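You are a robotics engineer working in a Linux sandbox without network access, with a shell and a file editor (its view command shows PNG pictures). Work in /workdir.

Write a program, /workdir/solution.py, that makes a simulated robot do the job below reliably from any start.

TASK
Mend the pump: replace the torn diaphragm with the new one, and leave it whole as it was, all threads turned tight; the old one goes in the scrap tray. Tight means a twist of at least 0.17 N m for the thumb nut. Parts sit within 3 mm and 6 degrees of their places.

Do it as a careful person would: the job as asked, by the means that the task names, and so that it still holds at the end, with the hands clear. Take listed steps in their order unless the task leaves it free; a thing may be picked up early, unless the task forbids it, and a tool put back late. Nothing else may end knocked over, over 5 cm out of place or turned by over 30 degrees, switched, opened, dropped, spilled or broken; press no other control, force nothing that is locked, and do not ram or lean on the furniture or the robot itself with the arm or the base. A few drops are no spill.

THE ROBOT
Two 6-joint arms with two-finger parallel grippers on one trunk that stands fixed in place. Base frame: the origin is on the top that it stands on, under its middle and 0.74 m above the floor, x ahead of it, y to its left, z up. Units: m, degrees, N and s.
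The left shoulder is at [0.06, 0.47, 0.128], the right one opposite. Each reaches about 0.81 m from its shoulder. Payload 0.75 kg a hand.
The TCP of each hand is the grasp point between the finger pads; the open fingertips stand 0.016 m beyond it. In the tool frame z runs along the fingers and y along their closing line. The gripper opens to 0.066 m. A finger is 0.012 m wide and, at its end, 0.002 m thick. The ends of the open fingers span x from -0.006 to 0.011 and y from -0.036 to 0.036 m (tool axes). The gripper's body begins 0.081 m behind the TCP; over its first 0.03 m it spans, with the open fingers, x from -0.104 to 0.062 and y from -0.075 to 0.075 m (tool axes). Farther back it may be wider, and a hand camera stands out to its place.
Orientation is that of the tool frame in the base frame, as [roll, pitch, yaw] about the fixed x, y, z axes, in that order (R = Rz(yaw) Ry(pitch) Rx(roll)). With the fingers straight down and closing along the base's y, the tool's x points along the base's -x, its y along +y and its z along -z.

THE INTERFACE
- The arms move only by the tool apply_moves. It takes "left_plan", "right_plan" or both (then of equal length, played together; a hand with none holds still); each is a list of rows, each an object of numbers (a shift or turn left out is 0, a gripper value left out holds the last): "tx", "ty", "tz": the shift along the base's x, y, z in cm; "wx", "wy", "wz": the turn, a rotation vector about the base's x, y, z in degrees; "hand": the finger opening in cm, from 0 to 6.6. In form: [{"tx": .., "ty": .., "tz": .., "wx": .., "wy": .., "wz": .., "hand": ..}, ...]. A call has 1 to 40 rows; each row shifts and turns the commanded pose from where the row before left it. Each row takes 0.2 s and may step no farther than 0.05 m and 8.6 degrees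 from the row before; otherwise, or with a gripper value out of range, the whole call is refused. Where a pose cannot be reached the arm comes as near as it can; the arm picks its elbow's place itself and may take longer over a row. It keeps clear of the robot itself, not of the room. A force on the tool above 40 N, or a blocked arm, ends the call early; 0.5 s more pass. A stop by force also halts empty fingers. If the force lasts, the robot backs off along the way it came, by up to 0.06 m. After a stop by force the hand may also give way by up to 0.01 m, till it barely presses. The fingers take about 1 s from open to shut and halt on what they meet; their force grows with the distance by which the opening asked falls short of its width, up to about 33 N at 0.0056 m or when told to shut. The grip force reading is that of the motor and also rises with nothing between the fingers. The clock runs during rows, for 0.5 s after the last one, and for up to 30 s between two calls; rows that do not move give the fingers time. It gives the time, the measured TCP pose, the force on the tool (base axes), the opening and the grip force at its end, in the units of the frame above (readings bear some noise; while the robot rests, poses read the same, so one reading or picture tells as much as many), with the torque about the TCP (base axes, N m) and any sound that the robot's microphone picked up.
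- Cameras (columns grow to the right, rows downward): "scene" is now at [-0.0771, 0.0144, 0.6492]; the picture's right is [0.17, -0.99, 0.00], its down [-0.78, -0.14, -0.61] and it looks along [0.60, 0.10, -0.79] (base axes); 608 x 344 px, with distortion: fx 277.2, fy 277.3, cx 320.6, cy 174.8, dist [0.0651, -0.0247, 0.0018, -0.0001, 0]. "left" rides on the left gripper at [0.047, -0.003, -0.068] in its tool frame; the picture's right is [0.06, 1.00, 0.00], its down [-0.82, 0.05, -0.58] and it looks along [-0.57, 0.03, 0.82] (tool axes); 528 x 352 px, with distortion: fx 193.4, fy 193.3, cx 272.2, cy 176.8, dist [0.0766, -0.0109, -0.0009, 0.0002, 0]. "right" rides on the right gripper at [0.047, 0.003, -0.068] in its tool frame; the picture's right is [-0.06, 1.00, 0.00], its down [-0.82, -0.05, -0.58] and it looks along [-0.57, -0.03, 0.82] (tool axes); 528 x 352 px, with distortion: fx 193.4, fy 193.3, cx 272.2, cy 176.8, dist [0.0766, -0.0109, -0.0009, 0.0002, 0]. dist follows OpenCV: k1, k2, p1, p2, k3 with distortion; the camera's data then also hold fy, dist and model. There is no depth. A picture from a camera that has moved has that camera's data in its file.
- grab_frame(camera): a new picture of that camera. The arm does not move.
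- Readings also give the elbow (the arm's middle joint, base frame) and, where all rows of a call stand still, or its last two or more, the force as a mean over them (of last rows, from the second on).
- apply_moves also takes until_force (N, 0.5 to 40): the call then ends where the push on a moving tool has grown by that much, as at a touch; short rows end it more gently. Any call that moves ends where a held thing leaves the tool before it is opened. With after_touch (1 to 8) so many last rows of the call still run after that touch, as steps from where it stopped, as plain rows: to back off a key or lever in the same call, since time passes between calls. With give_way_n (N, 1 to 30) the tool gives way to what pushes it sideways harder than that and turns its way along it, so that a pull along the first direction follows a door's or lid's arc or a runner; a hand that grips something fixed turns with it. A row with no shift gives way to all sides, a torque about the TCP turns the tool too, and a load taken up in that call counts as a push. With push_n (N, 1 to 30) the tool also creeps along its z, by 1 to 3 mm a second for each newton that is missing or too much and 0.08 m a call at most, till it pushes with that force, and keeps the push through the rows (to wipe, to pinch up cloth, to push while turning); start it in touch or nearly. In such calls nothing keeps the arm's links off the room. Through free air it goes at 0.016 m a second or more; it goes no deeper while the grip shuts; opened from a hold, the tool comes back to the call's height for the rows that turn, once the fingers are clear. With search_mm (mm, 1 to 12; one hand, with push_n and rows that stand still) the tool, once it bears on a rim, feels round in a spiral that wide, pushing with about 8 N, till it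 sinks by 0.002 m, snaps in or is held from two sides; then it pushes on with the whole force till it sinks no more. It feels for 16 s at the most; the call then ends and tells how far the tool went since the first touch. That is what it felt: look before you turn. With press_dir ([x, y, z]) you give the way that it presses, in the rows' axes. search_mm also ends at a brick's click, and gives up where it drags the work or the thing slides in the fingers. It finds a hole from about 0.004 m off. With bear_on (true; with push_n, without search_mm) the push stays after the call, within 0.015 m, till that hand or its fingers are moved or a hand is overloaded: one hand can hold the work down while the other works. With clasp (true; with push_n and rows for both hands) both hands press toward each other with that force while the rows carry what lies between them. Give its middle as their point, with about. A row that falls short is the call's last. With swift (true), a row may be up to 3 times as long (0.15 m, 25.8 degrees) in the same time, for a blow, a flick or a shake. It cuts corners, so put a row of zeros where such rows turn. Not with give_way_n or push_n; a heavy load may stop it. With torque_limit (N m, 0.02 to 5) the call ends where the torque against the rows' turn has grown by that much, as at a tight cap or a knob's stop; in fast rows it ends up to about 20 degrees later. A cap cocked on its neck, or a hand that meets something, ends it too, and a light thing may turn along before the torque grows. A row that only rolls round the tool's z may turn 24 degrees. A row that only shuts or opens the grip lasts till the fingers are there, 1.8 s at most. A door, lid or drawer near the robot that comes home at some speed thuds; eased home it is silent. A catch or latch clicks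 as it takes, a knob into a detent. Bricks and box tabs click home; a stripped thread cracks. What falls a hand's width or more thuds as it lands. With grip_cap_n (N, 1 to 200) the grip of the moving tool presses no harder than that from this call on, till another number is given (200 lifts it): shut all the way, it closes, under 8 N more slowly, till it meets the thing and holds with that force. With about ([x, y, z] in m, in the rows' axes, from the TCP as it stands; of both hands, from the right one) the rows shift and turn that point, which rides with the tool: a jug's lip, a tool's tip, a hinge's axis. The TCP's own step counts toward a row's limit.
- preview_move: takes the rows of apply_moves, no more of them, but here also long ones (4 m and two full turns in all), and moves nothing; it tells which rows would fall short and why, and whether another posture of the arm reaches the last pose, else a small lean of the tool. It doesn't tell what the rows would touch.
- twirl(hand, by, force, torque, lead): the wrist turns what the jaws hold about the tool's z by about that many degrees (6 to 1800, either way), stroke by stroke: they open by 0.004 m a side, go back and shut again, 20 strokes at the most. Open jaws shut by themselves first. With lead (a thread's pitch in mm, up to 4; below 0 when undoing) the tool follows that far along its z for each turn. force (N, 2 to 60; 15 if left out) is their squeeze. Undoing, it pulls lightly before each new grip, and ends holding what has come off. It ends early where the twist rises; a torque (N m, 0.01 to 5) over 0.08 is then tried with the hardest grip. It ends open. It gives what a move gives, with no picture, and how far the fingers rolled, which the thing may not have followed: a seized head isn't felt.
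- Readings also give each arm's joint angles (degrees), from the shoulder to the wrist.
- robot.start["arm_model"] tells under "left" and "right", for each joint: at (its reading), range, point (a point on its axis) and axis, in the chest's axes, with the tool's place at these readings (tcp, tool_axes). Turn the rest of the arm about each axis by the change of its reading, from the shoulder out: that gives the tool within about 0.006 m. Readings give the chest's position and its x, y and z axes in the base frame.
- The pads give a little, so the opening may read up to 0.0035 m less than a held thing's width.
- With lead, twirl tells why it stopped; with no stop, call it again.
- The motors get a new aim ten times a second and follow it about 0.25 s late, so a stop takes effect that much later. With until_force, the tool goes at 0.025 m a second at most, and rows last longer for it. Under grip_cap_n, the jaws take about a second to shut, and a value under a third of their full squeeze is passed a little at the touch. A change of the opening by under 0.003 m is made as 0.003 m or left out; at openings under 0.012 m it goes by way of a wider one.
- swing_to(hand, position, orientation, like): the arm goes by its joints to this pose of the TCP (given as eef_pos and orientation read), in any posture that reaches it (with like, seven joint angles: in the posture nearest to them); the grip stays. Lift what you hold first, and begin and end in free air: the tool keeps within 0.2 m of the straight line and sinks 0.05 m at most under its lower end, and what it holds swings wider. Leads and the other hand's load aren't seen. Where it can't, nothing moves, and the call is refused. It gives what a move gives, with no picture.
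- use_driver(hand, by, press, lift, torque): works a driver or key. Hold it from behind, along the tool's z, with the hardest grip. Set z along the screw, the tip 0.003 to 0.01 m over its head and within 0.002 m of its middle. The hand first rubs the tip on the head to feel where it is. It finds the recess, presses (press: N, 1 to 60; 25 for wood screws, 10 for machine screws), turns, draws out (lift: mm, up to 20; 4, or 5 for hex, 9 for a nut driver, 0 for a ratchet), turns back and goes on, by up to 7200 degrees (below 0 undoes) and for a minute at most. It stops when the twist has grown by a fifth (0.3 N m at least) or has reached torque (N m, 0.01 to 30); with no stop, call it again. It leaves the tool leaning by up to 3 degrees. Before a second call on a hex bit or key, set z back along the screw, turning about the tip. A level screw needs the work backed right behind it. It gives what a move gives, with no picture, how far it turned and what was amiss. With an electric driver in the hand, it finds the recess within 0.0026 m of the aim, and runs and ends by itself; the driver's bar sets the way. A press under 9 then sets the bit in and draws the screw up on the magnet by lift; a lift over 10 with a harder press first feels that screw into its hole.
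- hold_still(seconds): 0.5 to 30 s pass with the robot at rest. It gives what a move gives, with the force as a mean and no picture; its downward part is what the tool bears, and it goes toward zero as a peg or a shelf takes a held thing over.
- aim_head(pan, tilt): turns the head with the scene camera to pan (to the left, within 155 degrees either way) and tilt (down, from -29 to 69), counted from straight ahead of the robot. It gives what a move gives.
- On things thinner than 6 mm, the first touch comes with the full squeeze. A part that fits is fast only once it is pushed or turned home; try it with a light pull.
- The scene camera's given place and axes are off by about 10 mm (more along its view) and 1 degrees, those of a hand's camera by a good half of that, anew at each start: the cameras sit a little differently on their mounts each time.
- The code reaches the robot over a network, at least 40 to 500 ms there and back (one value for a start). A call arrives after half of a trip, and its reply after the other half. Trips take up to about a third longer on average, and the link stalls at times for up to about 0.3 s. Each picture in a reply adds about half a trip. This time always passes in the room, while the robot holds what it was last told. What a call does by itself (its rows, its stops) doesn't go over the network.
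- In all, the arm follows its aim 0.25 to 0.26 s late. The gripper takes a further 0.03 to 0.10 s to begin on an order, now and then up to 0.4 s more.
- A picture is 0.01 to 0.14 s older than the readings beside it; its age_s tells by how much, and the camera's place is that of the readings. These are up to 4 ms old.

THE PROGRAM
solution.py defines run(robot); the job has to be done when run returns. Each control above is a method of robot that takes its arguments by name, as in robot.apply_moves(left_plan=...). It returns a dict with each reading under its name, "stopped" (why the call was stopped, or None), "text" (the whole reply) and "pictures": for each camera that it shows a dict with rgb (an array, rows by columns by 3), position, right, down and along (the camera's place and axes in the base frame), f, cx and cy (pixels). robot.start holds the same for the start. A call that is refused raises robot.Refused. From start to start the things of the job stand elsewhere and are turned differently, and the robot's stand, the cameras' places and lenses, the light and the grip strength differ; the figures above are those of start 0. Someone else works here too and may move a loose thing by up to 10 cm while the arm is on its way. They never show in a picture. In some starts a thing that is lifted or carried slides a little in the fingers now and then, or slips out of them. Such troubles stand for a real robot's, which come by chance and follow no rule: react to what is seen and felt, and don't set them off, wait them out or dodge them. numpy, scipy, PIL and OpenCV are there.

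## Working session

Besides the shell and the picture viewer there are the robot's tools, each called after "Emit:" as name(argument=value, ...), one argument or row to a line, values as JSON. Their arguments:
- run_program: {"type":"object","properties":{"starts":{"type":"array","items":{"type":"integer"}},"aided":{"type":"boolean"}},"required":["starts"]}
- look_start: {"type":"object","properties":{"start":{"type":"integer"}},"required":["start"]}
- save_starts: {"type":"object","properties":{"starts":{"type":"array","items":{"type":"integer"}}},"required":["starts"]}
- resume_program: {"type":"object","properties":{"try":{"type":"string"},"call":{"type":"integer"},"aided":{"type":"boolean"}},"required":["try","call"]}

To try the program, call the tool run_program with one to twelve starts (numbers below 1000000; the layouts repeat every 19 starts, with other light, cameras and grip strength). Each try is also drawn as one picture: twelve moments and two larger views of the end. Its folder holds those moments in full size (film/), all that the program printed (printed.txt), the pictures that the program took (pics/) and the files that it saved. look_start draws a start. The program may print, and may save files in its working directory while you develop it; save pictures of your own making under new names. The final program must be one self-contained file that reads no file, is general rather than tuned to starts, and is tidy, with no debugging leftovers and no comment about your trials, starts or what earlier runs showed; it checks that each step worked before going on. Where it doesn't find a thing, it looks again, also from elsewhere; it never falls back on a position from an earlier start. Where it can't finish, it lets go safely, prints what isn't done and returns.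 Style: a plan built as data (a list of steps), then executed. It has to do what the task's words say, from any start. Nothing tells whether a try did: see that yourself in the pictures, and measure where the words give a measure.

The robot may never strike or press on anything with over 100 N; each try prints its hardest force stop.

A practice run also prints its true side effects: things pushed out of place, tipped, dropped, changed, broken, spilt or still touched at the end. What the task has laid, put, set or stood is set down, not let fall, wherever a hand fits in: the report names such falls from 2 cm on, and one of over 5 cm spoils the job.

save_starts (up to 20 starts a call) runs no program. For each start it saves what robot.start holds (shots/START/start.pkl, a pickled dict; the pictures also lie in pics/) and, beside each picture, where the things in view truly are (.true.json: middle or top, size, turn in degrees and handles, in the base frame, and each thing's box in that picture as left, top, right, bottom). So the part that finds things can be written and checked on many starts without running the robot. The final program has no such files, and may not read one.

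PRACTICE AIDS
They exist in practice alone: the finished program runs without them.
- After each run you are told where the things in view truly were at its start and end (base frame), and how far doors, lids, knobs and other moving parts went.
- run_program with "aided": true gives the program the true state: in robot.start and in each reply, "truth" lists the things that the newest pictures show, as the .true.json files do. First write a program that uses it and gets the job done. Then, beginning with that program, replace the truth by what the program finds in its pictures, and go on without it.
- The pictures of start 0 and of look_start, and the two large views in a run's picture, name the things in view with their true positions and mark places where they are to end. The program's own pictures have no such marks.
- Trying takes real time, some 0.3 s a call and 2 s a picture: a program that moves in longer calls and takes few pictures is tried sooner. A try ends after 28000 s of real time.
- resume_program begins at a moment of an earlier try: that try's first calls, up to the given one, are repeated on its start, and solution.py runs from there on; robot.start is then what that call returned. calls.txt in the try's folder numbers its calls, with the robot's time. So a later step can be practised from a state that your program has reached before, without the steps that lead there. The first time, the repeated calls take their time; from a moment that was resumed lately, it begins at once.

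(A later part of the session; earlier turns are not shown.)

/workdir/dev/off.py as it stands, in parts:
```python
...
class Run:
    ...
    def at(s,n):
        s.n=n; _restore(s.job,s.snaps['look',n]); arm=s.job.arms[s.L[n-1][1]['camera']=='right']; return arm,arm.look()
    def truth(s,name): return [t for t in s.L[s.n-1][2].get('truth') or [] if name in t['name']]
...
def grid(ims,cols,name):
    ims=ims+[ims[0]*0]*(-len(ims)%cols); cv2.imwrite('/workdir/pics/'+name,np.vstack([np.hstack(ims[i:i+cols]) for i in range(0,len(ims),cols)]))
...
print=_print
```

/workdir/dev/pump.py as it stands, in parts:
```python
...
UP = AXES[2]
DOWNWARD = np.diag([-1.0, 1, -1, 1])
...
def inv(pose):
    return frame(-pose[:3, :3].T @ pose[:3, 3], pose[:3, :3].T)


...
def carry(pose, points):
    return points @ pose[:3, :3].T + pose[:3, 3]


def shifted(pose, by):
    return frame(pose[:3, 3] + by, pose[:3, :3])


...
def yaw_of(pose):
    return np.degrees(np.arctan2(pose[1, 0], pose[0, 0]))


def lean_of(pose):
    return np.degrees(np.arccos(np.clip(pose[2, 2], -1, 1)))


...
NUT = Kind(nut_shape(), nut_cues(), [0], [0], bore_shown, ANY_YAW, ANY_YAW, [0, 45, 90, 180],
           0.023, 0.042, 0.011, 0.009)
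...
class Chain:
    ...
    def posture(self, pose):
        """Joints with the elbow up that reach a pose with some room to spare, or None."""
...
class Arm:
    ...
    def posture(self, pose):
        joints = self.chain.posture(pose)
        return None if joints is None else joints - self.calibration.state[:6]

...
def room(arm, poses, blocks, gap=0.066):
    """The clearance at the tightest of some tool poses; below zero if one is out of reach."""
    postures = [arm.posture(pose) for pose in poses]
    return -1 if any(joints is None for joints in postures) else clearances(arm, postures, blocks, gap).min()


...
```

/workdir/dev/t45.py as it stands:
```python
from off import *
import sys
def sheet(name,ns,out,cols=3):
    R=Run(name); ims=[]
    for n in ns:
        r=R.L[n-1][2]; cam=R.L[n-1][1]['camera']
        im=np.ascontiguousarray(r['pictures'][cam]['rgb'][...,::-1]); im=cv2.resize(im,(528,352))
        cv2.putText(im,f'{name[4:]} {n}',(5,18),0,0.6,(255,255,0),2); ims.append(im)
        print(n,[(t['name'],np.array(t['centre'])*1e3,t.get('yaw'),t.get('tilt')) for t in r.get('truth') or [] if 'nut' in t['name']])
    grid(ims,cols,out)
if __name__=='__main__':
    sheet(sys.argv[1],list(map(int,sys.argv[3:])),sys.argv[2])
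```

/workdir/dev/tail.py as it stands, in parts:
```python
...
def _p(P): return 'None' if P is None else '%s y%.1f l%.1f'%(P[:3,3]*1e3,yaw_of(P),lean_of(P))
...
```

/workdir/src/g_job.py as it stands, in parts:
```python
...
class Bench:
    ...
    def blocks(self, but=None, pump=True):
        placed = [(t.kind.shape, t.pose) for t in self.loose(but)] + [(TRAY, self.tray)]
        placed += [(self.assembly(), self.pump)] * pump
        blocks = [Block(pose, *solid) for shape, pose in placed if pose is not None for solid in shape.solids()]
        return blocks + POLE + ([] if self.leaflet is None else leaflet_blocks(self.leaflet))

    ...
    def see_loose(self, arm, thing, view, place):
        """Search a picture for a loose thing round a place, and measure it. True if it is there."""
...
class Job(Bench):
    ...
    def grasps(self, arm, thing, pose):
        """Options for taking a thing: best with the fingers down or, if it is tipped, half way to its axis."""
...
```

View /workdir/pics/a.png

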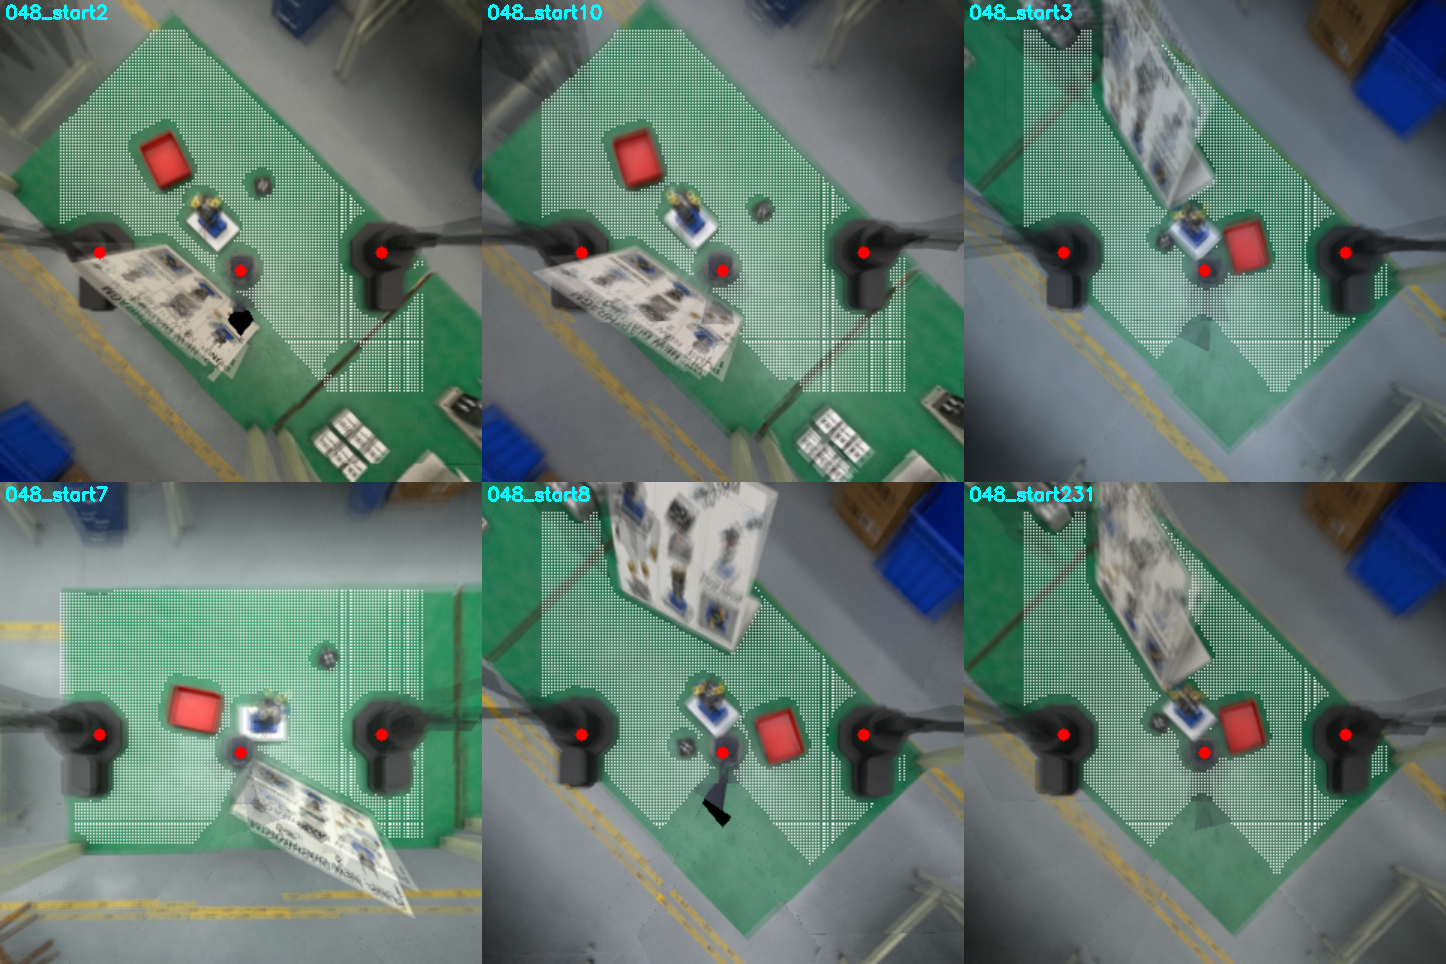

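View /workdir/runs/048_start2/film.png

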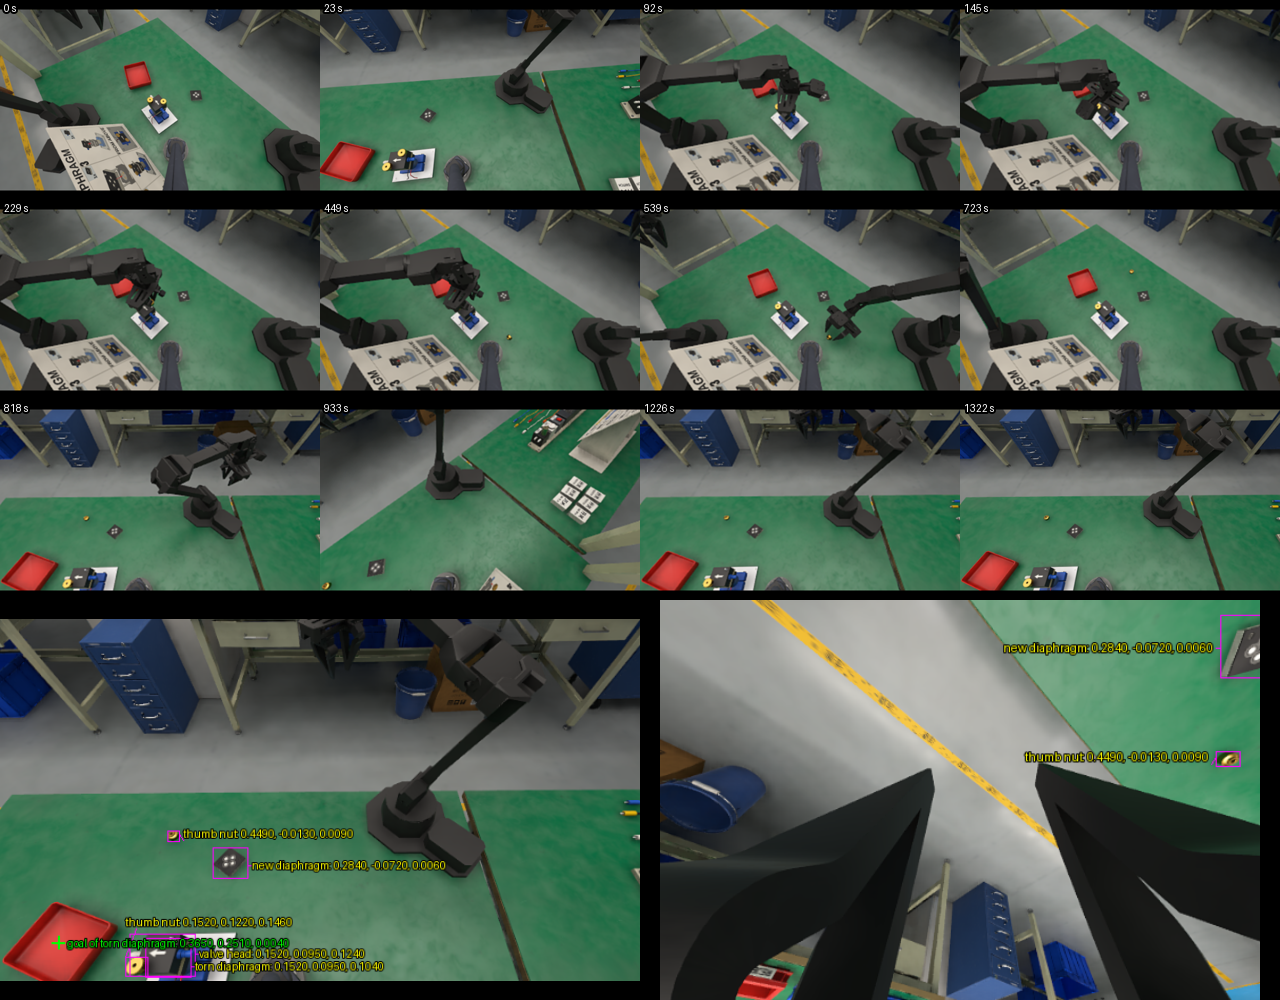

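```bash
cd /workdir/dev && python - <<'P'
from off import *
ims=[]
for name in ('048_start2','048_start10','048_start6','048_start7','048_start231'):
    R=Run(name); R.at(R.looks[-1]); print(name,'leaflet',R.job.leaflet[:2,3].round(3),round(yaw_of(R.job.leaflet)))
    for n,(f,k,r) in enumerate(R.L,1):
        if isinstance(r,dict) and f!='grab_frame' and ((r.get('stopped') and 'torque' not in r['stopped'] and 'left the tool' not in r['stopped']) or 'out of reach' in r['text']):
            s='left' if 'left_plan' in k or k.get('hand')=='left' else 'right'
            why=r.get('stopped') or [l for l in r['text'].split('\n') if 'out of reach' in l][0][60:]
            print('  ',n,s,r[s+'_eef_pos'],r[s+'_orientation'],r[s+'_joint angles'],r[s+'_elbow'],why[:110])
P
```

```text
048_start2 leaflet [-0.1  0.2] 50
   486 left [0.2511, 0.6684, 0.289] [-178.6, 0.2, -131.5] [-47.0, -15.0, 0.0, 94.3, 1.4, 100.5, 1.7] [0.046, 0.4549, 0.4328] stopped in row 19 (left hand): the arm was blocked (hand on something outside); the commanded pose is now the 
   500 left [0.2159, 0.7008, 0.2885] [178.2, -0.1, -106.3] [-54.9, -13.9, 0.0, 93.4, -1.7, 101.2, 18.4] [0.0521, 0.458, 0.4341] stopped in row 35 (left hand): the arm was blocked (hand on something outside); the commanded pose is now the 
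   511 left [0.2669, 0.876, 0.1853] [176.8, 0.5, -41.9] [-62.5, 21.6, 0.0, 68.5, -1.2, 92.9, 75.6] [0.1371, 0.617, 0.385] stopped in row 39 (left hand): the arm was blocked (forearm on something outside); the commanded pose is now t
   514 left [0.2645, 0.8668, 0.172] [175.9, -0.6, -49.4] [-62.4, 20.5, 0.0, 72.7, -0.9, 90.8, 68.1] [0.1349, 0.6119, 0.388] stopped in row 6 (left hand): the arm was blocked (forearm on something outside); the commanded pose is now th
   517 left [0.2619, 0.8585, 0.1638] [175.6, -1.9, -56.7] [-62.4, 19.4, 0.0, 76.0, -0.4, 89.4, 60.8] [0.133, 0.6079, 0.3909] stopped in row 6 (left hand): the arm was blocked (forearm on something outside); the commanded pose is now th
   520 left [0.2597, 0.8592, 0.1624] [176.1, -0.9, -57.8] [-62.3, 18.6, 0.0, 77.4, -1.2, 87.8, 59.8] [0.1311, 0.605, 0.3929] stopped in row 6 (left hand): the force on the tool passed its limit at 40 N (the readings are from after the 
048_start10 leaflet [-0.1  0.2] 56
   408 left [0.3548, 0.7473, 0.141] [-179.0, -1.5, -74.0] [-44.1, 10.5, 0.0, 93.4, 1.9, 76.1, 61.4] [0.141, 0.5491, 0.4122] stopped in row 36 (left hand): the arm was blocked; the commanded pose is now the measured one
   422 left [0.3547, 0.7466, 0.1392] [-179.0, -1.8, -74.3] [-44.3, 10.4, 0.0, 93.7, 2.1, 75.8, 60.8] [0.141, 0.5491, 0.4117] stopped in row 36 (left hand): the arm was blocked (hand on something outside); the commanded pose is now the 
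   465 left [0.3731, 0.7204, 0.2931] [-179.4, -0.7, -73.3] [-39.1, 10.0, 0.0, 64.6, 1.0, 105.1, 67.9] [0.146, 0.5401, 0.4131] stopped in row 28 (left hand): the arm was blocked (hand on something outside); the commanded pose is now the 
   474 left [0.2774, 0.6721, 0.3301] [-178.4, -0.6, -121.7] [-44.0, -8.7, 0.0, 80.0, 1.9, 109.0, 14.9] [0.0701, 0.4792, 0.434] stopped in row 17 (left hand): the arm was blocked (hand on something outside); the commanded pose is now the 
048_start6 leaflet [-0.1  0.2] 56
   447 right [0.0509, -0.0692, 0.0519] [-179.2, 40.2, -89.1] [92.1, 1.9, 0.0, 135.6, -34.9, 2.8, 35.8] [0.057, -0.4001, 0.4261] ow 2 (row 2: the arm can't take that pose from this posture; short by 0.004 m and 0.0 degrees)
   464 right [0.0515, -0.0699, 0.0505] [-179.4, 40.0, -89.9] [92.1, 2.0, 0.0, 135.7, -38.2, 3.0, 39.7] [0.0569, -0.4001, 0.4258] ow 2 (row 2: the arm can't take that pose from this posture; short by 0.005 m and 0.0 degrees)
   481 right [0.0467, -0.0703, 0.046] [179.9, 39.9, -89.0] [92.3, 2.8, 0.0, 135.9, -27.0, 1.6, 28.0] [0.057, -0.396, 0.4248] ow 3 (row 3: the arm can't take that pose from this posture; short by 0.009 m and 0.0 degrees)
   498 right [0.0469, -0.0687, 0.04] [179.5, 39.4, -89.7] [92.2, 4.1, 0.0, 135.6, -32.4, 1.3, 33.8] [0.0572, -0.389, 0.4229] ow 3 (row 3: the arm can't take that pose from this posture; short by 0.004 m and 0.0 degrees)
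048_start7 leaflet [-0.2 -0.2] 65
   489 right [0.2457, -0.1749, 0.0242] [-178.8, 35.6, -119.9] [57.7, -0.7, 0.0, 144.6, 20.7, 0.5, -22.7] [0.0898, -0.423, 0.4291] ow 1 (row 1: the arm can't take that pose from this posture; short by 0.007 m and 1.0 degrees)
   501 right [0.2468, -0.1629, 0.0364] [179.6, 39.9, -121.1] [58.1, -1.6, 0.0, 144.7, -17.9, -3.0, 17.2] [0.087, -0.4268, 0.43] ow 2 (row 2: the arm can't take that pose from this posture; short by 0.005 m and 0.0 degrees)
   504 right [0.2451, -0.1637, 0.0399] [179.7, 39.5, -121.1] [58.6, -2.6, 0.0, 144.6, -18.5, -1.5, 18.2] [0.0839, -0.431, 0.43] ow 2 (row 2: the arm can't take that pose from this posture; short by 0.003 m and 1.0 degrees)
   544 right [0.2495, -0.167, 0.025] [-179.4, 36.1, -120.8] [57.9, 0.4, 0.0, 143.1, 18.4, 0.5, -19.5] [0.0931, -0.4181, 0.428] ow 1 (row 1: the arm can't take that pose from this posture; short by 0.004 m and 0.0 degrees)
048_start231 leaflet [0.4 0.2] -150
   311 right [0.1069, -0.5592, 0.1166] [-179.3, 0.6, 33.3] [-61.0, -50.4, 0.0, 149.7, -0.6, 81.3, 85.7] [-0.0331, -0.3009, 0.365] ow 26 (row 26: the arm would meet the robot's body; short by 0.007 m and 3.0 degrees)
   327 left [0.0298, 0.5585, 0.1102] [179.4, -1.0, 2.0] [-110.6, -51.9, 0.0, 151.5, 0.8, 81.3, 71.2] [0.1301, 0.2841, 0.36] w 17 (row 17: the arm would meet the robot's body; short by 0.006 m and 3.0 degrees)
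```

```bash
cd /workdir/dev && cat > t49.py <<'P'
from off import *
import off,sys,re
def why(name,n,k):
    R=Run(name); n=max(m for m in R.looks if m<=n); arm,v=R.at(n); J=R.job; t=J.nuts[k]
    J.see_loose(arm,t,v,t.pose); off._OUT.clear()
    print(name,n,off._p(t.pose),'in pump',((inv(J.pump)@t.pose)[:3,3]*1e3).round(),[(x['centre'],x['tilt']) for x in R.truth('nut')])
    B=J.blocks(but=t)
    for a in J.arms:
        rows=[]
        for tool,h,_ in J.grasps(a,t,t.pose):
            if a.posture(tool) is None: continue
            P=[shifted(tool,UP*z) for z in (0,0.02,0.045)]
            c=[room(a,P,[b],NUT.opening) for b in B]; i=int(np.argmin(c)); b=B[i]
            rows.append((min(c),yaw_of(tool@DOWNWARD),lean_of(tool@DOWNWARD),(carry(b.pose,b.centre)*1e3).round().tolist(),(b.half*1e3).round().tolist(),room(a,P,B,0.032)))
        print('  ',a.side,len(rows),'of',len(J.grasps(a,t,t.pose)))
        for r in sorted(rows,key=lambda r:-r[0])[:3]: print('      %.1f yaw %.0f lean %.0f'%(r[0]*1e3,r[1],r[2]),r[3],r[4],'narrow %.1f'%(r[5]*1e3))
    im=np.ascontiguousarray(v.picture['rgb'][...,::-1]); cv2.putText(im,f'{name[4:]} {n}',(5,18),0,0.6,(255,255,0),2); return im
if __name__=='__main__':
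    grid([why(*a) for a in [('048_start3',411,1),('048_start5',163,0),('048_start5',354,1),('048_start6',640,1),('048_start9',472,0),('048_start10',249,0),('048_start231',697,1),('048_start3',290,0),('048_start225',231,0)]],3,'a.png')
P
python t49.py
```

```text
048_start3 411 [186.1 137.5  11.9] y12.4 l93.0 in pump [-99. -28.  12.] [([0.149, 0.06, 0.149], 90), ([0.17, 0.132, 0.009], 0)]
   left 14 of 14
      -7.7 yaw 12 lean 3 [137.0, 48.0, 124.0] [27.0, 27.0, 14.0] narrow -7.7
      -11.1 yaw -168 lean 3 [137.0, 48.0, 124.0] [27.0, 27.0, 14.0] narrow -11.1
      -13.2 yaw 12 lean 25 [137.0, 48.0, 55.0] [0.0, 0.0, 12.0] narrow -13.2
   right 6 of 14
      -13.4 yaw -168 lean 35 [137.0, 48.0, 124.0] [27.0, 27.0, 14.0] narrow -13.4
      -14.1 yaw -168 lean 43 [137.0, 48.0, 55.0] [0.0, 0.0, 12.0] narrow -14.1
      -14.9 yaw 12 lean 35 [137.0, 48.0, 55.0] [0.0, 0.0, 12.0] narrow -14.9
048_start5 163 [110.3 153.4  11.7] y34.3 l91.2 in pump [-66. -90.  12.] [([0.113, 0.144, 0.011], 90), ([0.131, 0.02, 0.146], 0)]
   left 14 of 14
      6.7 yaw 35 lean 21 [126.0, 43.0, 6.0] [74.0, 54.0, 6.0] narrow 9.4
      6.4 yaw 35 lean 31 [126.0, 43.0, 6.0] [74.0, 54.0, 6.0] narrow 9.9
      6.3 yaw -145 lean 21 [126.0, 43.0, 6.0] [74.0, 54.0, 6.0] narrow 10.0
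   right 6 of 14
      -6.7 yaw 35 lean 23 [125.0, 43.0, 124.0] [27.0, 27.0, 14.0] narrow -6.7
      -8.9 yaw -145 lean 23 [0.0, 0.0, 20.0] [0.0, 0.0, 20.0] narrow -8.9
      -11.4 yaw 35 lean 33 [-95.0, 0.0, 345.0] [0.0, 0.0, 290.0] narrow -11.4
048_start5 354 [ 29.3 -16.5  12. ] y41.4 l90.0 in pump [111. -25.  12.] [([0.113, 0.144, 0.011], 90), ([0.058, -0.016, 0.011], 90)]
   left 14 of 14
      -41.0 yaw -139 lean 32 [0.0, 0.0, 20.0] [0.0, 0.0, 20.0] narrow -38.3
      -41.1 yaw -139 lean 22 [0.0, 0.0, 20.0] [0.0, 0.0, 20.0] narrow -40.4
      -41.4 yaw -139 lean 40 [0.0, 0.0, 20.0] [0.0, 0.0, 20.0] narrow -38.6
   right 14 of 14
      -41.0 yaw -139 lean 32 [0.0, 0.0, 20.0] [0.0, 0.0, 20.0] narrow -38.3
      -41.1 yaw -139 lean 22 [0.0, 0.0, 20.0] [0.0, 0.0, 20.0] narrow -40.4
      -41.4 yaw -139 lean 40 [0.0, 0.0, 20.0] [0.0, 0.0, 20.0] narrow -38.6
048_start6 640 [ -9.8 126.9  -0.3] y0.0 l1.2 in pump [-94. 141.   0.] [([0.052, -0.071, 0.009], 180), ([-0.01, 0.121, 0.009], 0)]
   left 80 of 84
      -13.0 yaw 150 lean 23 [0.0, 0.0, 20.0] [0.0, 0.0, 20.0] narrow -13.0
      -16.1 yaw -30 lean 23 [0.0, 0.0, 20.0] [0.0, 0.0, 20.0] narrow -16.1
      -21.0 yaw 120 lean 23 [-110.0, 178.0, 10.0] [210.0, 96.0, 10.0] narrow -19.7
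   right 29 of 84
      -13.0 yaw 150 lean 23 [0.0, 0.0, 20.0] [0.0, 0.0, 20.0] narrow -13.0
      -16.1 yaw -30 lean 23 [0.0, 0.0, 20.0] [0.0, 0.0, 20.0] narrow -16.1
      -21.0 yaw 120 lean 23 [-110.0, 178.0, 10.0] [210.0, 96.0, 10.0] narrow -19.7
048_start9 472 [242.1  91.5  11.4] y167.2 l90.4 in pump [ 69. -77.  12.] [([0.23, 0.081, 0.012], 94), ([0.152, 0.122, 0.146], 0)]
   left 14 of 14
      21.4 yaw 168 lean 32 [139.0, 96.0, 6.0] [74.0, 54.0, 6.0] narrow 20.0
      20.9 yaw 168 lean 40 [139.0, 96.0, 6.0] [74.0, 54.0, 6.0] narrow 19.6
      19.5 yaw -12 lean 22 [139.0, 96.0, 6.0] [74.0, 54.0, 6.0] narrow 18.1
   right 6 of 14
      -1000.0 yaw -12 lean 22 [219.0, 175.0, 11.0] [27.0, 27.0, 1.0] narrow -1000.0
      -1000.0 yaw -12 lean 32 [219.0, 175.0, 11.0] [27.0, 27.0, 1.0] narrow -1000.0
      -1000.0 yaw -12 lean 40 [219.0, 175.0, 11.0] [27.0, 27.0, 1.0] narrow -1000.0
048_start10 249 [ 36.4 194.9  11.9] y-108.3 l89.9 in pump [-12. 152.  12.] [([0.034, 0.187, 0.011], 90), ([0.152, 0.122, 0.146], 0)]
   left 7 of 14
      -24.1 yaw -109 lean 22 [-126.0, 160.0, 10.0] [210.0, 96.0, 10.0] narrow -22.3
      -25.9 yaw -109 lean 32 [-95.0, 0.0, 345.0] [0.0, 0.0, 290.0] narrow -25.9
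      -31.8 yaw -109 lean 0 [-125.0, 159.0, 119.0] [210.0, 30.0, 149.0] narrow -31.8
   right 6 of 14
      -23.6 yaw 71 lean 32 [-126.0, 160.0, 10.0] [210.0, 96.0, 10.0] narrow -22.1
      -24.1 yaw -109 lean 22 [-126.0, 160.0, 10.0] [210.0, 96.0, 10.0] narrow -22.3
      -25.9 yaw -109 lean 32 [-95.0, 0.0, 345.0] [0.0, 0.0, 290.0] narrow -25.9
048_start231 697 [ 76.  -33.2  11.7] y105.5 l95.3 in pump [99. 14. 11.] [([0.311, -0.007, 0.014], 90), ([0.07, -0.052, 0.011], 90)]
   left 8 of 14
      -3.9 yaw -74 lean 5 [0.0, 0.0, 20.0] [0.0, 0.0, 20.0] narrow -1.9
      -5.3 yaw 106 lean 5 [0.0, 0.0, 20.0] [0.0, 0.0, 20.0] narrow -3.3
      -29.9 yaw -74 lean 17 [-95.0, 0.0, 345.0] [0.0, 0.0, 290.0] narrow -29.9
   right 14 of 14
      1.6 yaw 106 lean 37 [67.0, -65.0, 15.0] [75.0, 2.0, 15.0] narrow 1.8
      1.4 yaw -74 lean 37 [67.0, -65.0, 15.0] [75.0, 2.0, 15.0] narrow 1.6
      0.5 yaw 106 lean 45 [67.0, -65.0, 15.0] [75.0, 2.0, 15.0] narrow 0.7Traceback (most recent call last):
  File "/workdir/dev/t49.py", line 19, in <module>
    grid([why(*a) for a in [('048_start3',411,1),('048_start5',163,0),('048_start5',354,1),('048_start6',640,1),('048_start9',472,0),('048_start10',249,0),('048_start231',697,1),('048_start3',290,0),('048_start225',231,0)]],3,'a.png')
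          ~~~^^^^
  File "/workdir/dev/t49.py", line 5, in why
    J.see_loose(arm,t,v,t.pose); off._OUT.clear()
    ~~~~~~~~~~~^^^^^^^^^^^^^^^^
  File "sol", line 1302, in see_loose
TypeError: 'NoneType' object is not subscriptable
```

View /workdir/pics/a.png

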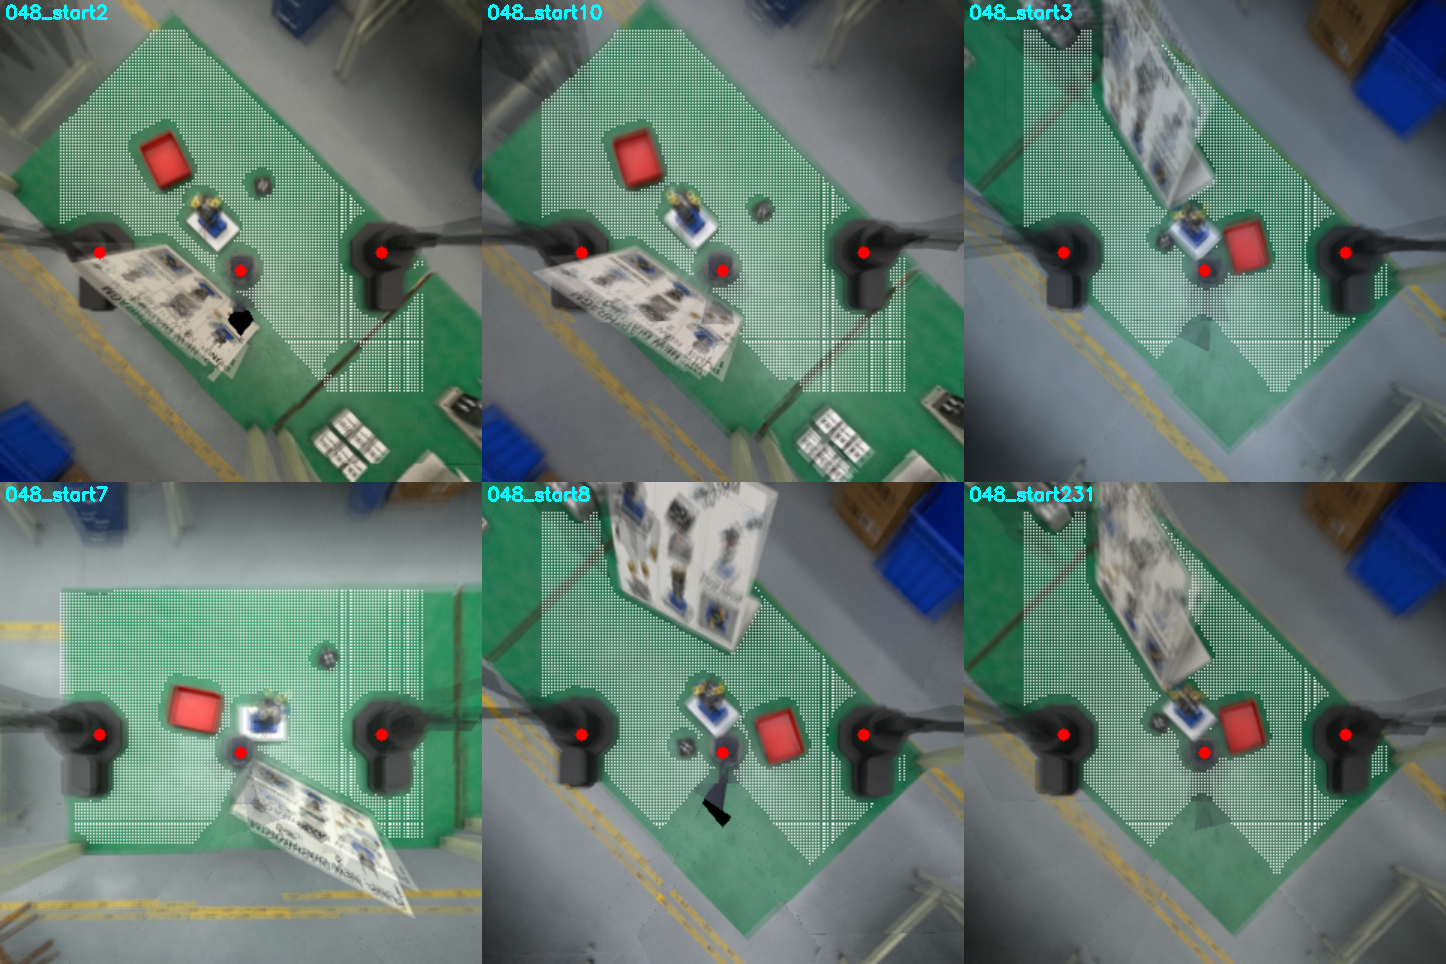

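```bash
cd /workdir && tot=0; for d in runs/03[0129]_* runs/04[0-57]_*; do tot=$((tot+1)); s=$(grep -h "slipped out" $d/printed.txt | sed 's/ slipped out.*//; s/^\[[0-9]*\] //' | tr '\n' ';'); [ -n "$s" ] && echo "$(basename $d) $(grep -c 'is mended' $d/printed.txt) $s"; done; echo total $tot; grep -h -A4 "nut slipped out" runs/0{30,31,32,39,40,41,43,44,47}_*/trace.txt | grep "> find" | cut -c1-100
```

```text
030_start23 0 put the torn diaphragm in the scrap tray: the torn diaphragm;
031_start23 1 put the torn diaphragm in the scrap tray: the torn diaphragm;
031_start8 1 take the first nut off: the first nut;
032_start100 1 take the second nut off: the second nut;put the head back: the head;
032_start107 1 put the first nut on and run it down: the first nut;
032_start109 1 put the torn diaphragm in the scrap tray: the torn diaphragm;
032_start111 1 take the second nut off: the second nut;take the second nut off: the second nut;
039_start112 1 take the first nut off: the first nut;lay the head aside: the head;put the second nut on and run it down: the second nut;put the second nut on and run it down: the second nut;
039_start123 1 take the first nut off: the first nut;
040_start112 1 put the torn diaphragm in the scrap tray: the torn diaphragm;put the torn diaphragm in the scrap tray: the torn diaphragm;fit the new diaphragm: the new diaphragm;
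040_start128 0 take the first nut off: the first nut;take the first nut off: the first nut;take the first nut off: the first nut;take the first nut off: the first nut;take the first nut off: the first nut;take the first nut off: the first nut;take the first nut off: the first nut;take the first nut off: the first nut;take the first nut off: the first nut;
040_start129 1 put the torn diaphragm in the scrap tray: the torn diaphragm;
041_start128 1 take the second nut off: the second nut;put the torn diaphragm in the scrap tray: the torn diaphragm;
041_start134 1 put the torn diaphragm in the scrap tray: the torn diaphragm;
041_start135 1 take the first nut off: the first nut;part the head from the torn diaphragm: the head;
041_start142 1 put the torn diaphragm in the scrap tray: the torn diaphragm;
042_start200 1 put the head back: the head;
042_start207 1 take the first nut off: the first nut;
042_start209 1 lay the head aside: the head;
043_start212 1 put the torn diaphragm in the scrap tray: the torn diaphragm;
043_start215 1 take the second nut off: the second nut;
043_start217 1 put the first nut on and run it down: the first nut;
043_start220 1 take the first nut off: the first nut;
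043_start221 1 take the first nut off: the first nut;
044_start225 1 put the second nut on and run it down: the second nut;
044_start228 1 fit the new diaphragm: the new diaphragm;
044_start232 1 take the second nut off: the second nut;put the torn diaphragm in the scrap tray: the torn diaphragm;
044_start308 1 fit the new diaphragm: the new diaphragm;
047_start225 0 take the first nut off: the first nut;
047_start231 0 take the second nut off: the second nut;
047_start412 1 put the torn diaphragm in the scrap tray: the torn diaphragm;
047_start413 1 fit the new diaphragm: the new diaphragm;put the head back: the head;
047_start414 1 take the second nut off: the second nut;
047_start416 0 take the first nut off: the first nut;
total 123
 123 > find first nut [130.8 208.6  57.8] y150.2 l0.1
 203 > find second nut [124.7  17.1 167.9] y58.8 l0.3
 477 > find first nut [129.3 238.9  41.7] y-60.2 l0.3
 210 > find second nut [ 239.5 -310.2   43.9] y59.6 l0.5
 236 > find second nut [ 244.9 -309.6   39.8] y30.0 l0.5
 131 > find first nut [ 329.1 -140.9  237.6] y156.6 l3.1
 678 > find second nut [ 443.5 -206.9   39.7] y-150.1 l0.3
 702 > find second nut [ 439.1 -197.4   49.5] y-60.6 l91.0
 123 > find first nut [351.3 126.9  44.6] y-59.9 l0.3
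 126 > find first nut [119.8  67.1 194.4] y60.8 l3.5
 161 > find first nut [122.6  17.8 174.1] y-90.3 l0.9
 194 > find first nut [122.   17.2 177.6] y89.7 l0.6
 224 > find first nut [121.7  15.9 178.4] y90.0 l0.4
 252 > find first nut [123.2  15.7 178.9] y89.6 l0.5
 282 > find first nut [124.4  17.7 176.3] y89.9 l0.5
 313 > find first nut [121.8  15.6 176.4] y89.7 l0.6
 347 > find first nut [122.6  15.6 174.7] y90.2 l0.4
 232 > find second nut [229.5 171.5  50.1] y0.2 l0.1
 111 > find first nut [257.2  63.  121.2] y-175.5 l1.5
 192 > find second nut [155.9 119.5 164.8] y66.2 l0.2
 486 > find first nut [237.7 199.3  39.9] y-59.8 l0.0
 117 > find first nut [200.2 210.7  44. ] y-59.7 l0.3
 126 > find first nut [123.8  30.2 168.9] y-120.9 l0.3
 537 > find second nut [ 312.6 -318.7   40.2] y30.0 l0.2
 208 > find second nut [ 162.3 -130.   192. ] y-146.6 l2.2
 122 > find first nut [ 119.9 -100.3  235.7] y-136.2 l4.7
 215 > find second nut [137.1  19.1 167.5] y-120.1 l0.4
 207 > find second nut [319.  330.5  42.3] y149.6 l0.3
 118 > find first nut [ 386.3 -166.9  142.8] y-68.7 l1.9
```

```bash
cd /workdir && grep -v "search" runs/048_start1/trace.txt | awk '$1>=243 && $1<=340' | cut -c1-170 | head -90; echo ======; grep -v "search" runs/048_start3/trace.txt | awk '$1>=276 && $1<=300' | cut -c1-170 | head -70
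```

```text
 243 !! DROP stud [([152.0, 69.0, 151.0], 0), ([152.0, 122.0, 146.0], 0)]
 243 STEP back
 243 > recover
 245 > fetch first nut left
 245 > find first nut [145.2  67.2 151.7] y104.5 l0.2
 245     route left [array([150., 121., 250.])]
 247       fit#39 q0.80 [ 0.1 -0.1 -0.1 -0.   0.   0. ]
 247       fit#40 q0.81 [ 0.1 -0.2  2.2 -0.   0.1  0. ]
 247     seated first nut True [-18.5 -18.5 142.7]
 247 > undo first nut
 247     route left [array([155.,  64., 195.])]
 250       fit#41 q0.88 [-0.1  0.1 -0.  -0.   0.1 -0. ]
 252     settle [-0.5  0.8  0.1  0.  -0.1  0. ]
 257     lower [ 1.  -0.9  1.  -0.1 -0.1  0.1] F[-0.4 -0.8  2.5]
 259     settle [-0.2  0.2 -0.8  0.4  0.   0.1]
 259 > shut_on left first nut
 261     roll -12 Mz -0.25 F[ 0.7  1.1 -0.1] gap 0.0227 True
 262     roll -1 Mz -0.11 F[ 0.4  0.  -0.6] gap 0.0221 True
 263     roll 7 Mz -0.51 F[ 1.4 -2.   1. ] gap 0.0224 True
 264     roll 18 Mz -0.31 F[ 0.8 -0.8  0. ] gap 0.023 True
 264 !! back: the first nut does not come loose
 264 > recover
 266 > fetch first nut left
 266 > undo first nut
 266     route left [array([157.,  64., 210.]), array([155.,  64., 195.])]
 270       fit#42 q0.92 [-0.  -0.2  0.1 -0.   0.1 -0. ]
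 276     settle [-0.1 -0.4 -1.5 -0.1  0.1  0. ]
 281     lower [-0.3 -0.6  0.5 -0.2 -0.1 -0.1] F[ 0.2 -5.5  1.6]
 281     settle [-0.3 -0.6  0.5 -0.2 -0.1 -0.1]
 281 > shut_on left first nut
 283     roll -11 Mz -0.22 F[ 1.  -0.8  0.5] gap 0.0227 True
 284     roll -1 Mz -0.1 F[1.4 0.1 0. ] gap 0.0221 True
 285     roll 8 Mz -0.46 F[ 2.2 -0.3 -0.2] gap 0.0224 True
 286     roll 19 Mz -0.29 F[ 3.2 -0.5 -0.1] gap 0.023 True
 286 !! back: the first nut does not come loose
 286 > recover
 288 > fetch first nut left
 288 > undo first nut
 288     route left [array([156.,  64., 210.]), array([155.,  64., 195.])]
 292       fit#43 q0.88 [-0.1  0.4 -0.  -0.   0.  -0. ]
 294     settle [ 0.2  0.4 -1.7 -0.   0.2 -0.1]
 298     lower [-0.1  0.4  0.8 -0.2 -0.2 -0. ] F[ 0.6 -1.3  1.5]
 298     settle [-0.1  0.4  0.8 -0.2 -0.2 -0. ]
 298 > shut_on left first nut
 300     roll -11 Mz -0.21 F[ 1.1 -0.5  0.4] gap 0.0227 True
 301     roll -1 Mz -0.17 F[ 0.5 -1.8 -0.1] gap 0.0221 True
 302     roll 8 Mz -0.42 F[1.7 0.1 0. ] gap 0.0224 True
 303     roll 18 Mz -0.3 F[0.4 0.1 0.4] gap 0.023 True
 303 !! back: the first nut does not come loose
 303 > recover
 305 > fetch first nut left
 305 > undo first nut
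 305     route left [array([157.,  64., 210.]), array([155.,  64., 195.])]
 309       fit#44 q0.89 [-0.  -0.   0.2 -0.   0.  -0. ]
 312     settle [-0.2  0.6 -1.3  0.2 -0.1  0.1]
 317     lower [ 1.1 -0.8 -0.   0.1  0.  -0.2] F[-0.4  0.5  2.1]
 321     settle [-0.2  0.6  0.5 -0.   0.1 -0. ]
 321 > shut_on left first nut
 323     roll -10 Mz 0.0 F[-0.4  1.   0.1] gap 0.0227 True
 324     roll -1 Mz 0.03 F[0.3 2.  0. ] gap 0.0227 True
 325     roll 9 Mz -0.01 F[-0.4  2.9 -1.1] gap 0.0227 True
 326     roll 20 Mz -0.03 F[0.1 1.9 0.2] gap 0.0227 True
 330     settle [ 0.3  0.4  0.6  0.2 -0.   0.1]
 330 > shut_on left first nut
 332     roll 140 Mz 0.0 F[-1.2  1.   0.6] gap 0.0221 True
 335     settle [-0.2 -0.1  1.3  0.1 -0.3 -0.3]
 335 > shut_on left first nut
 337     roll 140 Mz -0.01 F[0.1 0.  0.6] gap 0.0227 True
 340       fit#45 q0.86 [ 0.2  0.2  0.4 -0.1 -0.   0. ]
 340     grip [ 0.3  0.2 23.1  0.1  0.5 -0. ] gap 0.0227 square True world [145.7  66.3 166.5] y62.3 l0.3
 340 !! RESULT True 97
 340 STEP go
 340 > fetch first nut left
 340     route left [array([155.,  66., 210.]), array([255., 113., 224.])]
======
 276 !! DROP stud [([149.0, 60.0, 149.0], 90), ([131.0, 20.0, 146.0], 0)]
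 276 STEP back
 276 > recover
 278 > fetch first nut left
 278 > find first nut [138.4  72.1 158.3] y105.1 l0.1
 278     route left [array([127.,  79., 250.])]
 280       fit#49 q0.81 [ 0.1 -0.1 -0.1 -0.  -0.   0. ]
 280       fit#50 q0.42 [-0.1 -0.2 -1.8  0.3 -0.1  0. ]
 280     seated first nut False None
 280       fit#51 q0.54 [ -3.6   0.2   9.3  -0.8 -57.9  -0. ]
 280     askew first nut False
 280     route left [array([104.,  55., 220.])]
 282       fit#52 q0.81 [-0.2 -0.1  0.  -0.   0.  -0. ]
 282       fit#53 q0.42 [-0.2 -0.   1.2  0.  -0.1 -0. ]
 282     seated first nut False None
 282       fit#54 q0.65 [  0.    0.7   1.2 -12.1  -9.2   0.1]
 282     askew first nut True
 282 > undo first nut
 282     route left [array([133.,  74., 210.]), array([133.,  74., 194.])]
 286       fit#55 q0.71 [-0.2  0.1  0.  -0.   0.   0. ]
 288     settle [-0.1  0.5 -0.7  0.3 -0.2  0.2]
 290     lower [ 0.1 -1.  12.4 -0.2 -0.2  0.2] F[-0.2 -1.  12.2]
 290 !! back: the fingers stopped short on the way down
 290 > recover
 292 > fetch first nut left
 292 > undo first nut
 292     route left [array([133.,  74., 194.])]
 295       fit#56 q0.71 [-0.2  0.   0.1 -0.   0.   0. ]
 296     settle [ 0.3  0.3  0.6  0.1  0.1 -0. ]
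 299     lower [-0.3 -0.1 12.2 -0.2  0.  -0. ] F[-0.3  1.1 13.4]
 299 !! back: the fingers stopped short on the way down
 299 > recover
```

```bash
cd /workdir && grep -v "search" runs/048_start225/trace.txt | awk '$1>=201 && $1<=241' | cut -c1-170 | head -90; cd dev; python t45.py 048_start3 a.png 276 279 282 >/dev/null 2>&1; python - <<'P'
from off import *
for name,a,b in (('048_start3',270,300),('048_start225',200,242),('048_start3',396,412),('048_start1',240,265)): print(name,[n for n in Run(name).looks if a<=n<=b])
P
```

```text
 201 !! DROP pump [([382.0, 157.0, 11.0], 90), ([71.0, -57.0, 146.0], 0)]
 201 STEP back
 201 > recover
 202 > fetch first nut right
 202 > find first nut [128.5 -56.9 200.5] y-90.5 l0.1
 202     route right [array([  84., -113.,  252.])]
 204       fit#18 q0.92 [ 0.2 -0.4 -0.1 -0.  -0.  -0. ]
 204       fit#19 q0.20 [ 0.2 -0.   2.1  0.1  0.1  0. ]
 204     seated first nut False None
 204       fit#20 q0.38 [-0.4 -0.6  0.2  4.4 -6.6 -0. ]
 204     askew first nut False
 204     route right [array([114., -95., 222.])]
 206       fit#21 q0.86 [ 0.2  0.1 -0.  -0.   0.   0. ]
 206       fit#22 q0.32 [-0.  -0.4 -2.8  0.4 -0.1 -0. ]
 206     seated first nut False None
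 206       fit#23 q0.49 [ -0.9  -1.7  -2.2  -9.2 -61.8   0.2]
 206     askew first nut False
 206     route right [array([101., -68., 202.])]
 208       fit#24 q0.80 [ 0.1  0.3 -0.   0.   0.   0. ]
 208       fit#25 q0.17 [-0.   0.1  0.7 -0.   0.   0. ]
 208     seated first nut False None
 208       fit#26 q0.26 [-0.1 -0.2 -0.   2.6 -1.   0. ]
 208     askew first nut False
 208 > sight right first nut
 208     route right [array([163., -28., 112.])]
 210     route right [array([ 160., -133.,  172.])]
 212     route right [array([ 159., -134.,  210.]), array([ 70.,  19., 173.])]
 215     route right [array([ 296., -457.,  337.])]
 218 > sight left first nut
 218     route left [array([332., 218., 110.])]
 220       lie 1 [375.9 158.4  12. ] y75.0 l90.0
 220       fit#27 q0.81 [-2.2  3.   2.3  9.9  4.7 -0.1]
 220     track first nut [375.2 163.6  12.2] y-112.8 l93.7 [0.0]
 220     route left [array([329.,  84., 171.])]
 222       lie 2 [398.  176.7  17. ] y180.0 l180.0
 222       fit#28 q0.76 [ 0.8  0.4 -1.3  2.5 -1.1 -0. ]
 222     track first nut [397.  177.7  17.3] y-180.0 l178.5 [0.0]
 222     route left [array([453., 207., 171.])]
 224       lie 3 [381.3 170.3  12. ] y75.0 l90.0
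 224       fit#29 q0.79 [ 2.4 -0.  -1.5 -6.1 -2.8 -0.1]
 224     track first nut [380.5 168.6  11.5] y79.6 l88.3 [0.13]
 224     confirm first nut True
 224 > take_up first nut right
 224 > sight left first nut
 224     route left [array([333., 195., 111.])]
 226       lie 4 [378.5 159.6  12. ] y75.0 l90.0
 226       fit#30 q0.79 [ 3.5 -2.4 -1.2 -5.2 -5.3  0.2]
 226     track first nut [380.1 156.5  10.8] y79.1 l85.7 [0.0]
 226     route left [array([425., 234., 170.])]
 228       lie 1 [378.  168.4  12. ] y75.0 l90.0
 228       fit#31 q0.84 [ 2.7 -0.6 -1.9 -5.1 -2.5 -0. ]
 228     track first nut [377.6 166.6  11.2] y78.5 l88.3 [0.35]
 228     confirm first nut True
 228     route left [array([380., 181.,  65.])]
 231       fit#32 q0.47 [ 3.2 -0.6 -6.1  0.1  0.1 -0.1]
 231     track first nut None None
 231       lie 2 [376.1 158.   17. ] y180.0 l180.0
 231       fit#33 q0.54 [-1.4  2.8 -3.2  2.   2.8 -0.3]
 231     track first nut None None
 231 !! back: the first nut does not lie as it did
 231 > recover
 233 > fetch first nut right
 233 > take_up first nut right
 233 > sight left first nut
 233     route left [array([330., 194., 140.]), array([330., 194., 110.])]
 236       lie 2 [378.7 156.9  12. ] y75.0 l90.0
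 236       fit#34 q0.72 [-0.1 -0.3  0.3  1.5  3.5 -0. ]
 236     track first nut [379.1 157.6  11.9] y-106.3 l92.9 [0.0]
 236     route left [array([425., 235., 170.])]
 238       lie 3 [377.1 168.   12. ] y75.0 l90.0
 238       fit#35 q0.92 [ 2.5 -0.4 -2.  -4.3 -1.8 -0. ]
 238     track first nut [376.8 166.4  11.2] y78.2 l88.8 [0.57]
 238     confirm first nut True
 238     route left [array([380., 181.,  64.])]
 241       fit#36 q0.45 [ 1.5 -1.5 -3.3  0.3  0.  -0.1]
 241     track first nut None None
 241       lie 4 [376.7 157.2  17. ] y180.0 l180.0
 241       fit#37 q0.53 [-1.5  4.7 -4.3  2.9  2.7 -0.3]
 241     track first nut None None
 241 !! back: the first nut does not lie as it did
 241 > recover
048_start3 [276, 280, 282, 286, 295]
048_start225 [201, 204, 206, 208, 210, 212, 215, 220, 222, 224, 226, 228, 231, 236, 238, 241]
048_start3 [398, 401, 403, 405, 407, 411]
048_start1 [243, 247, 250]
```

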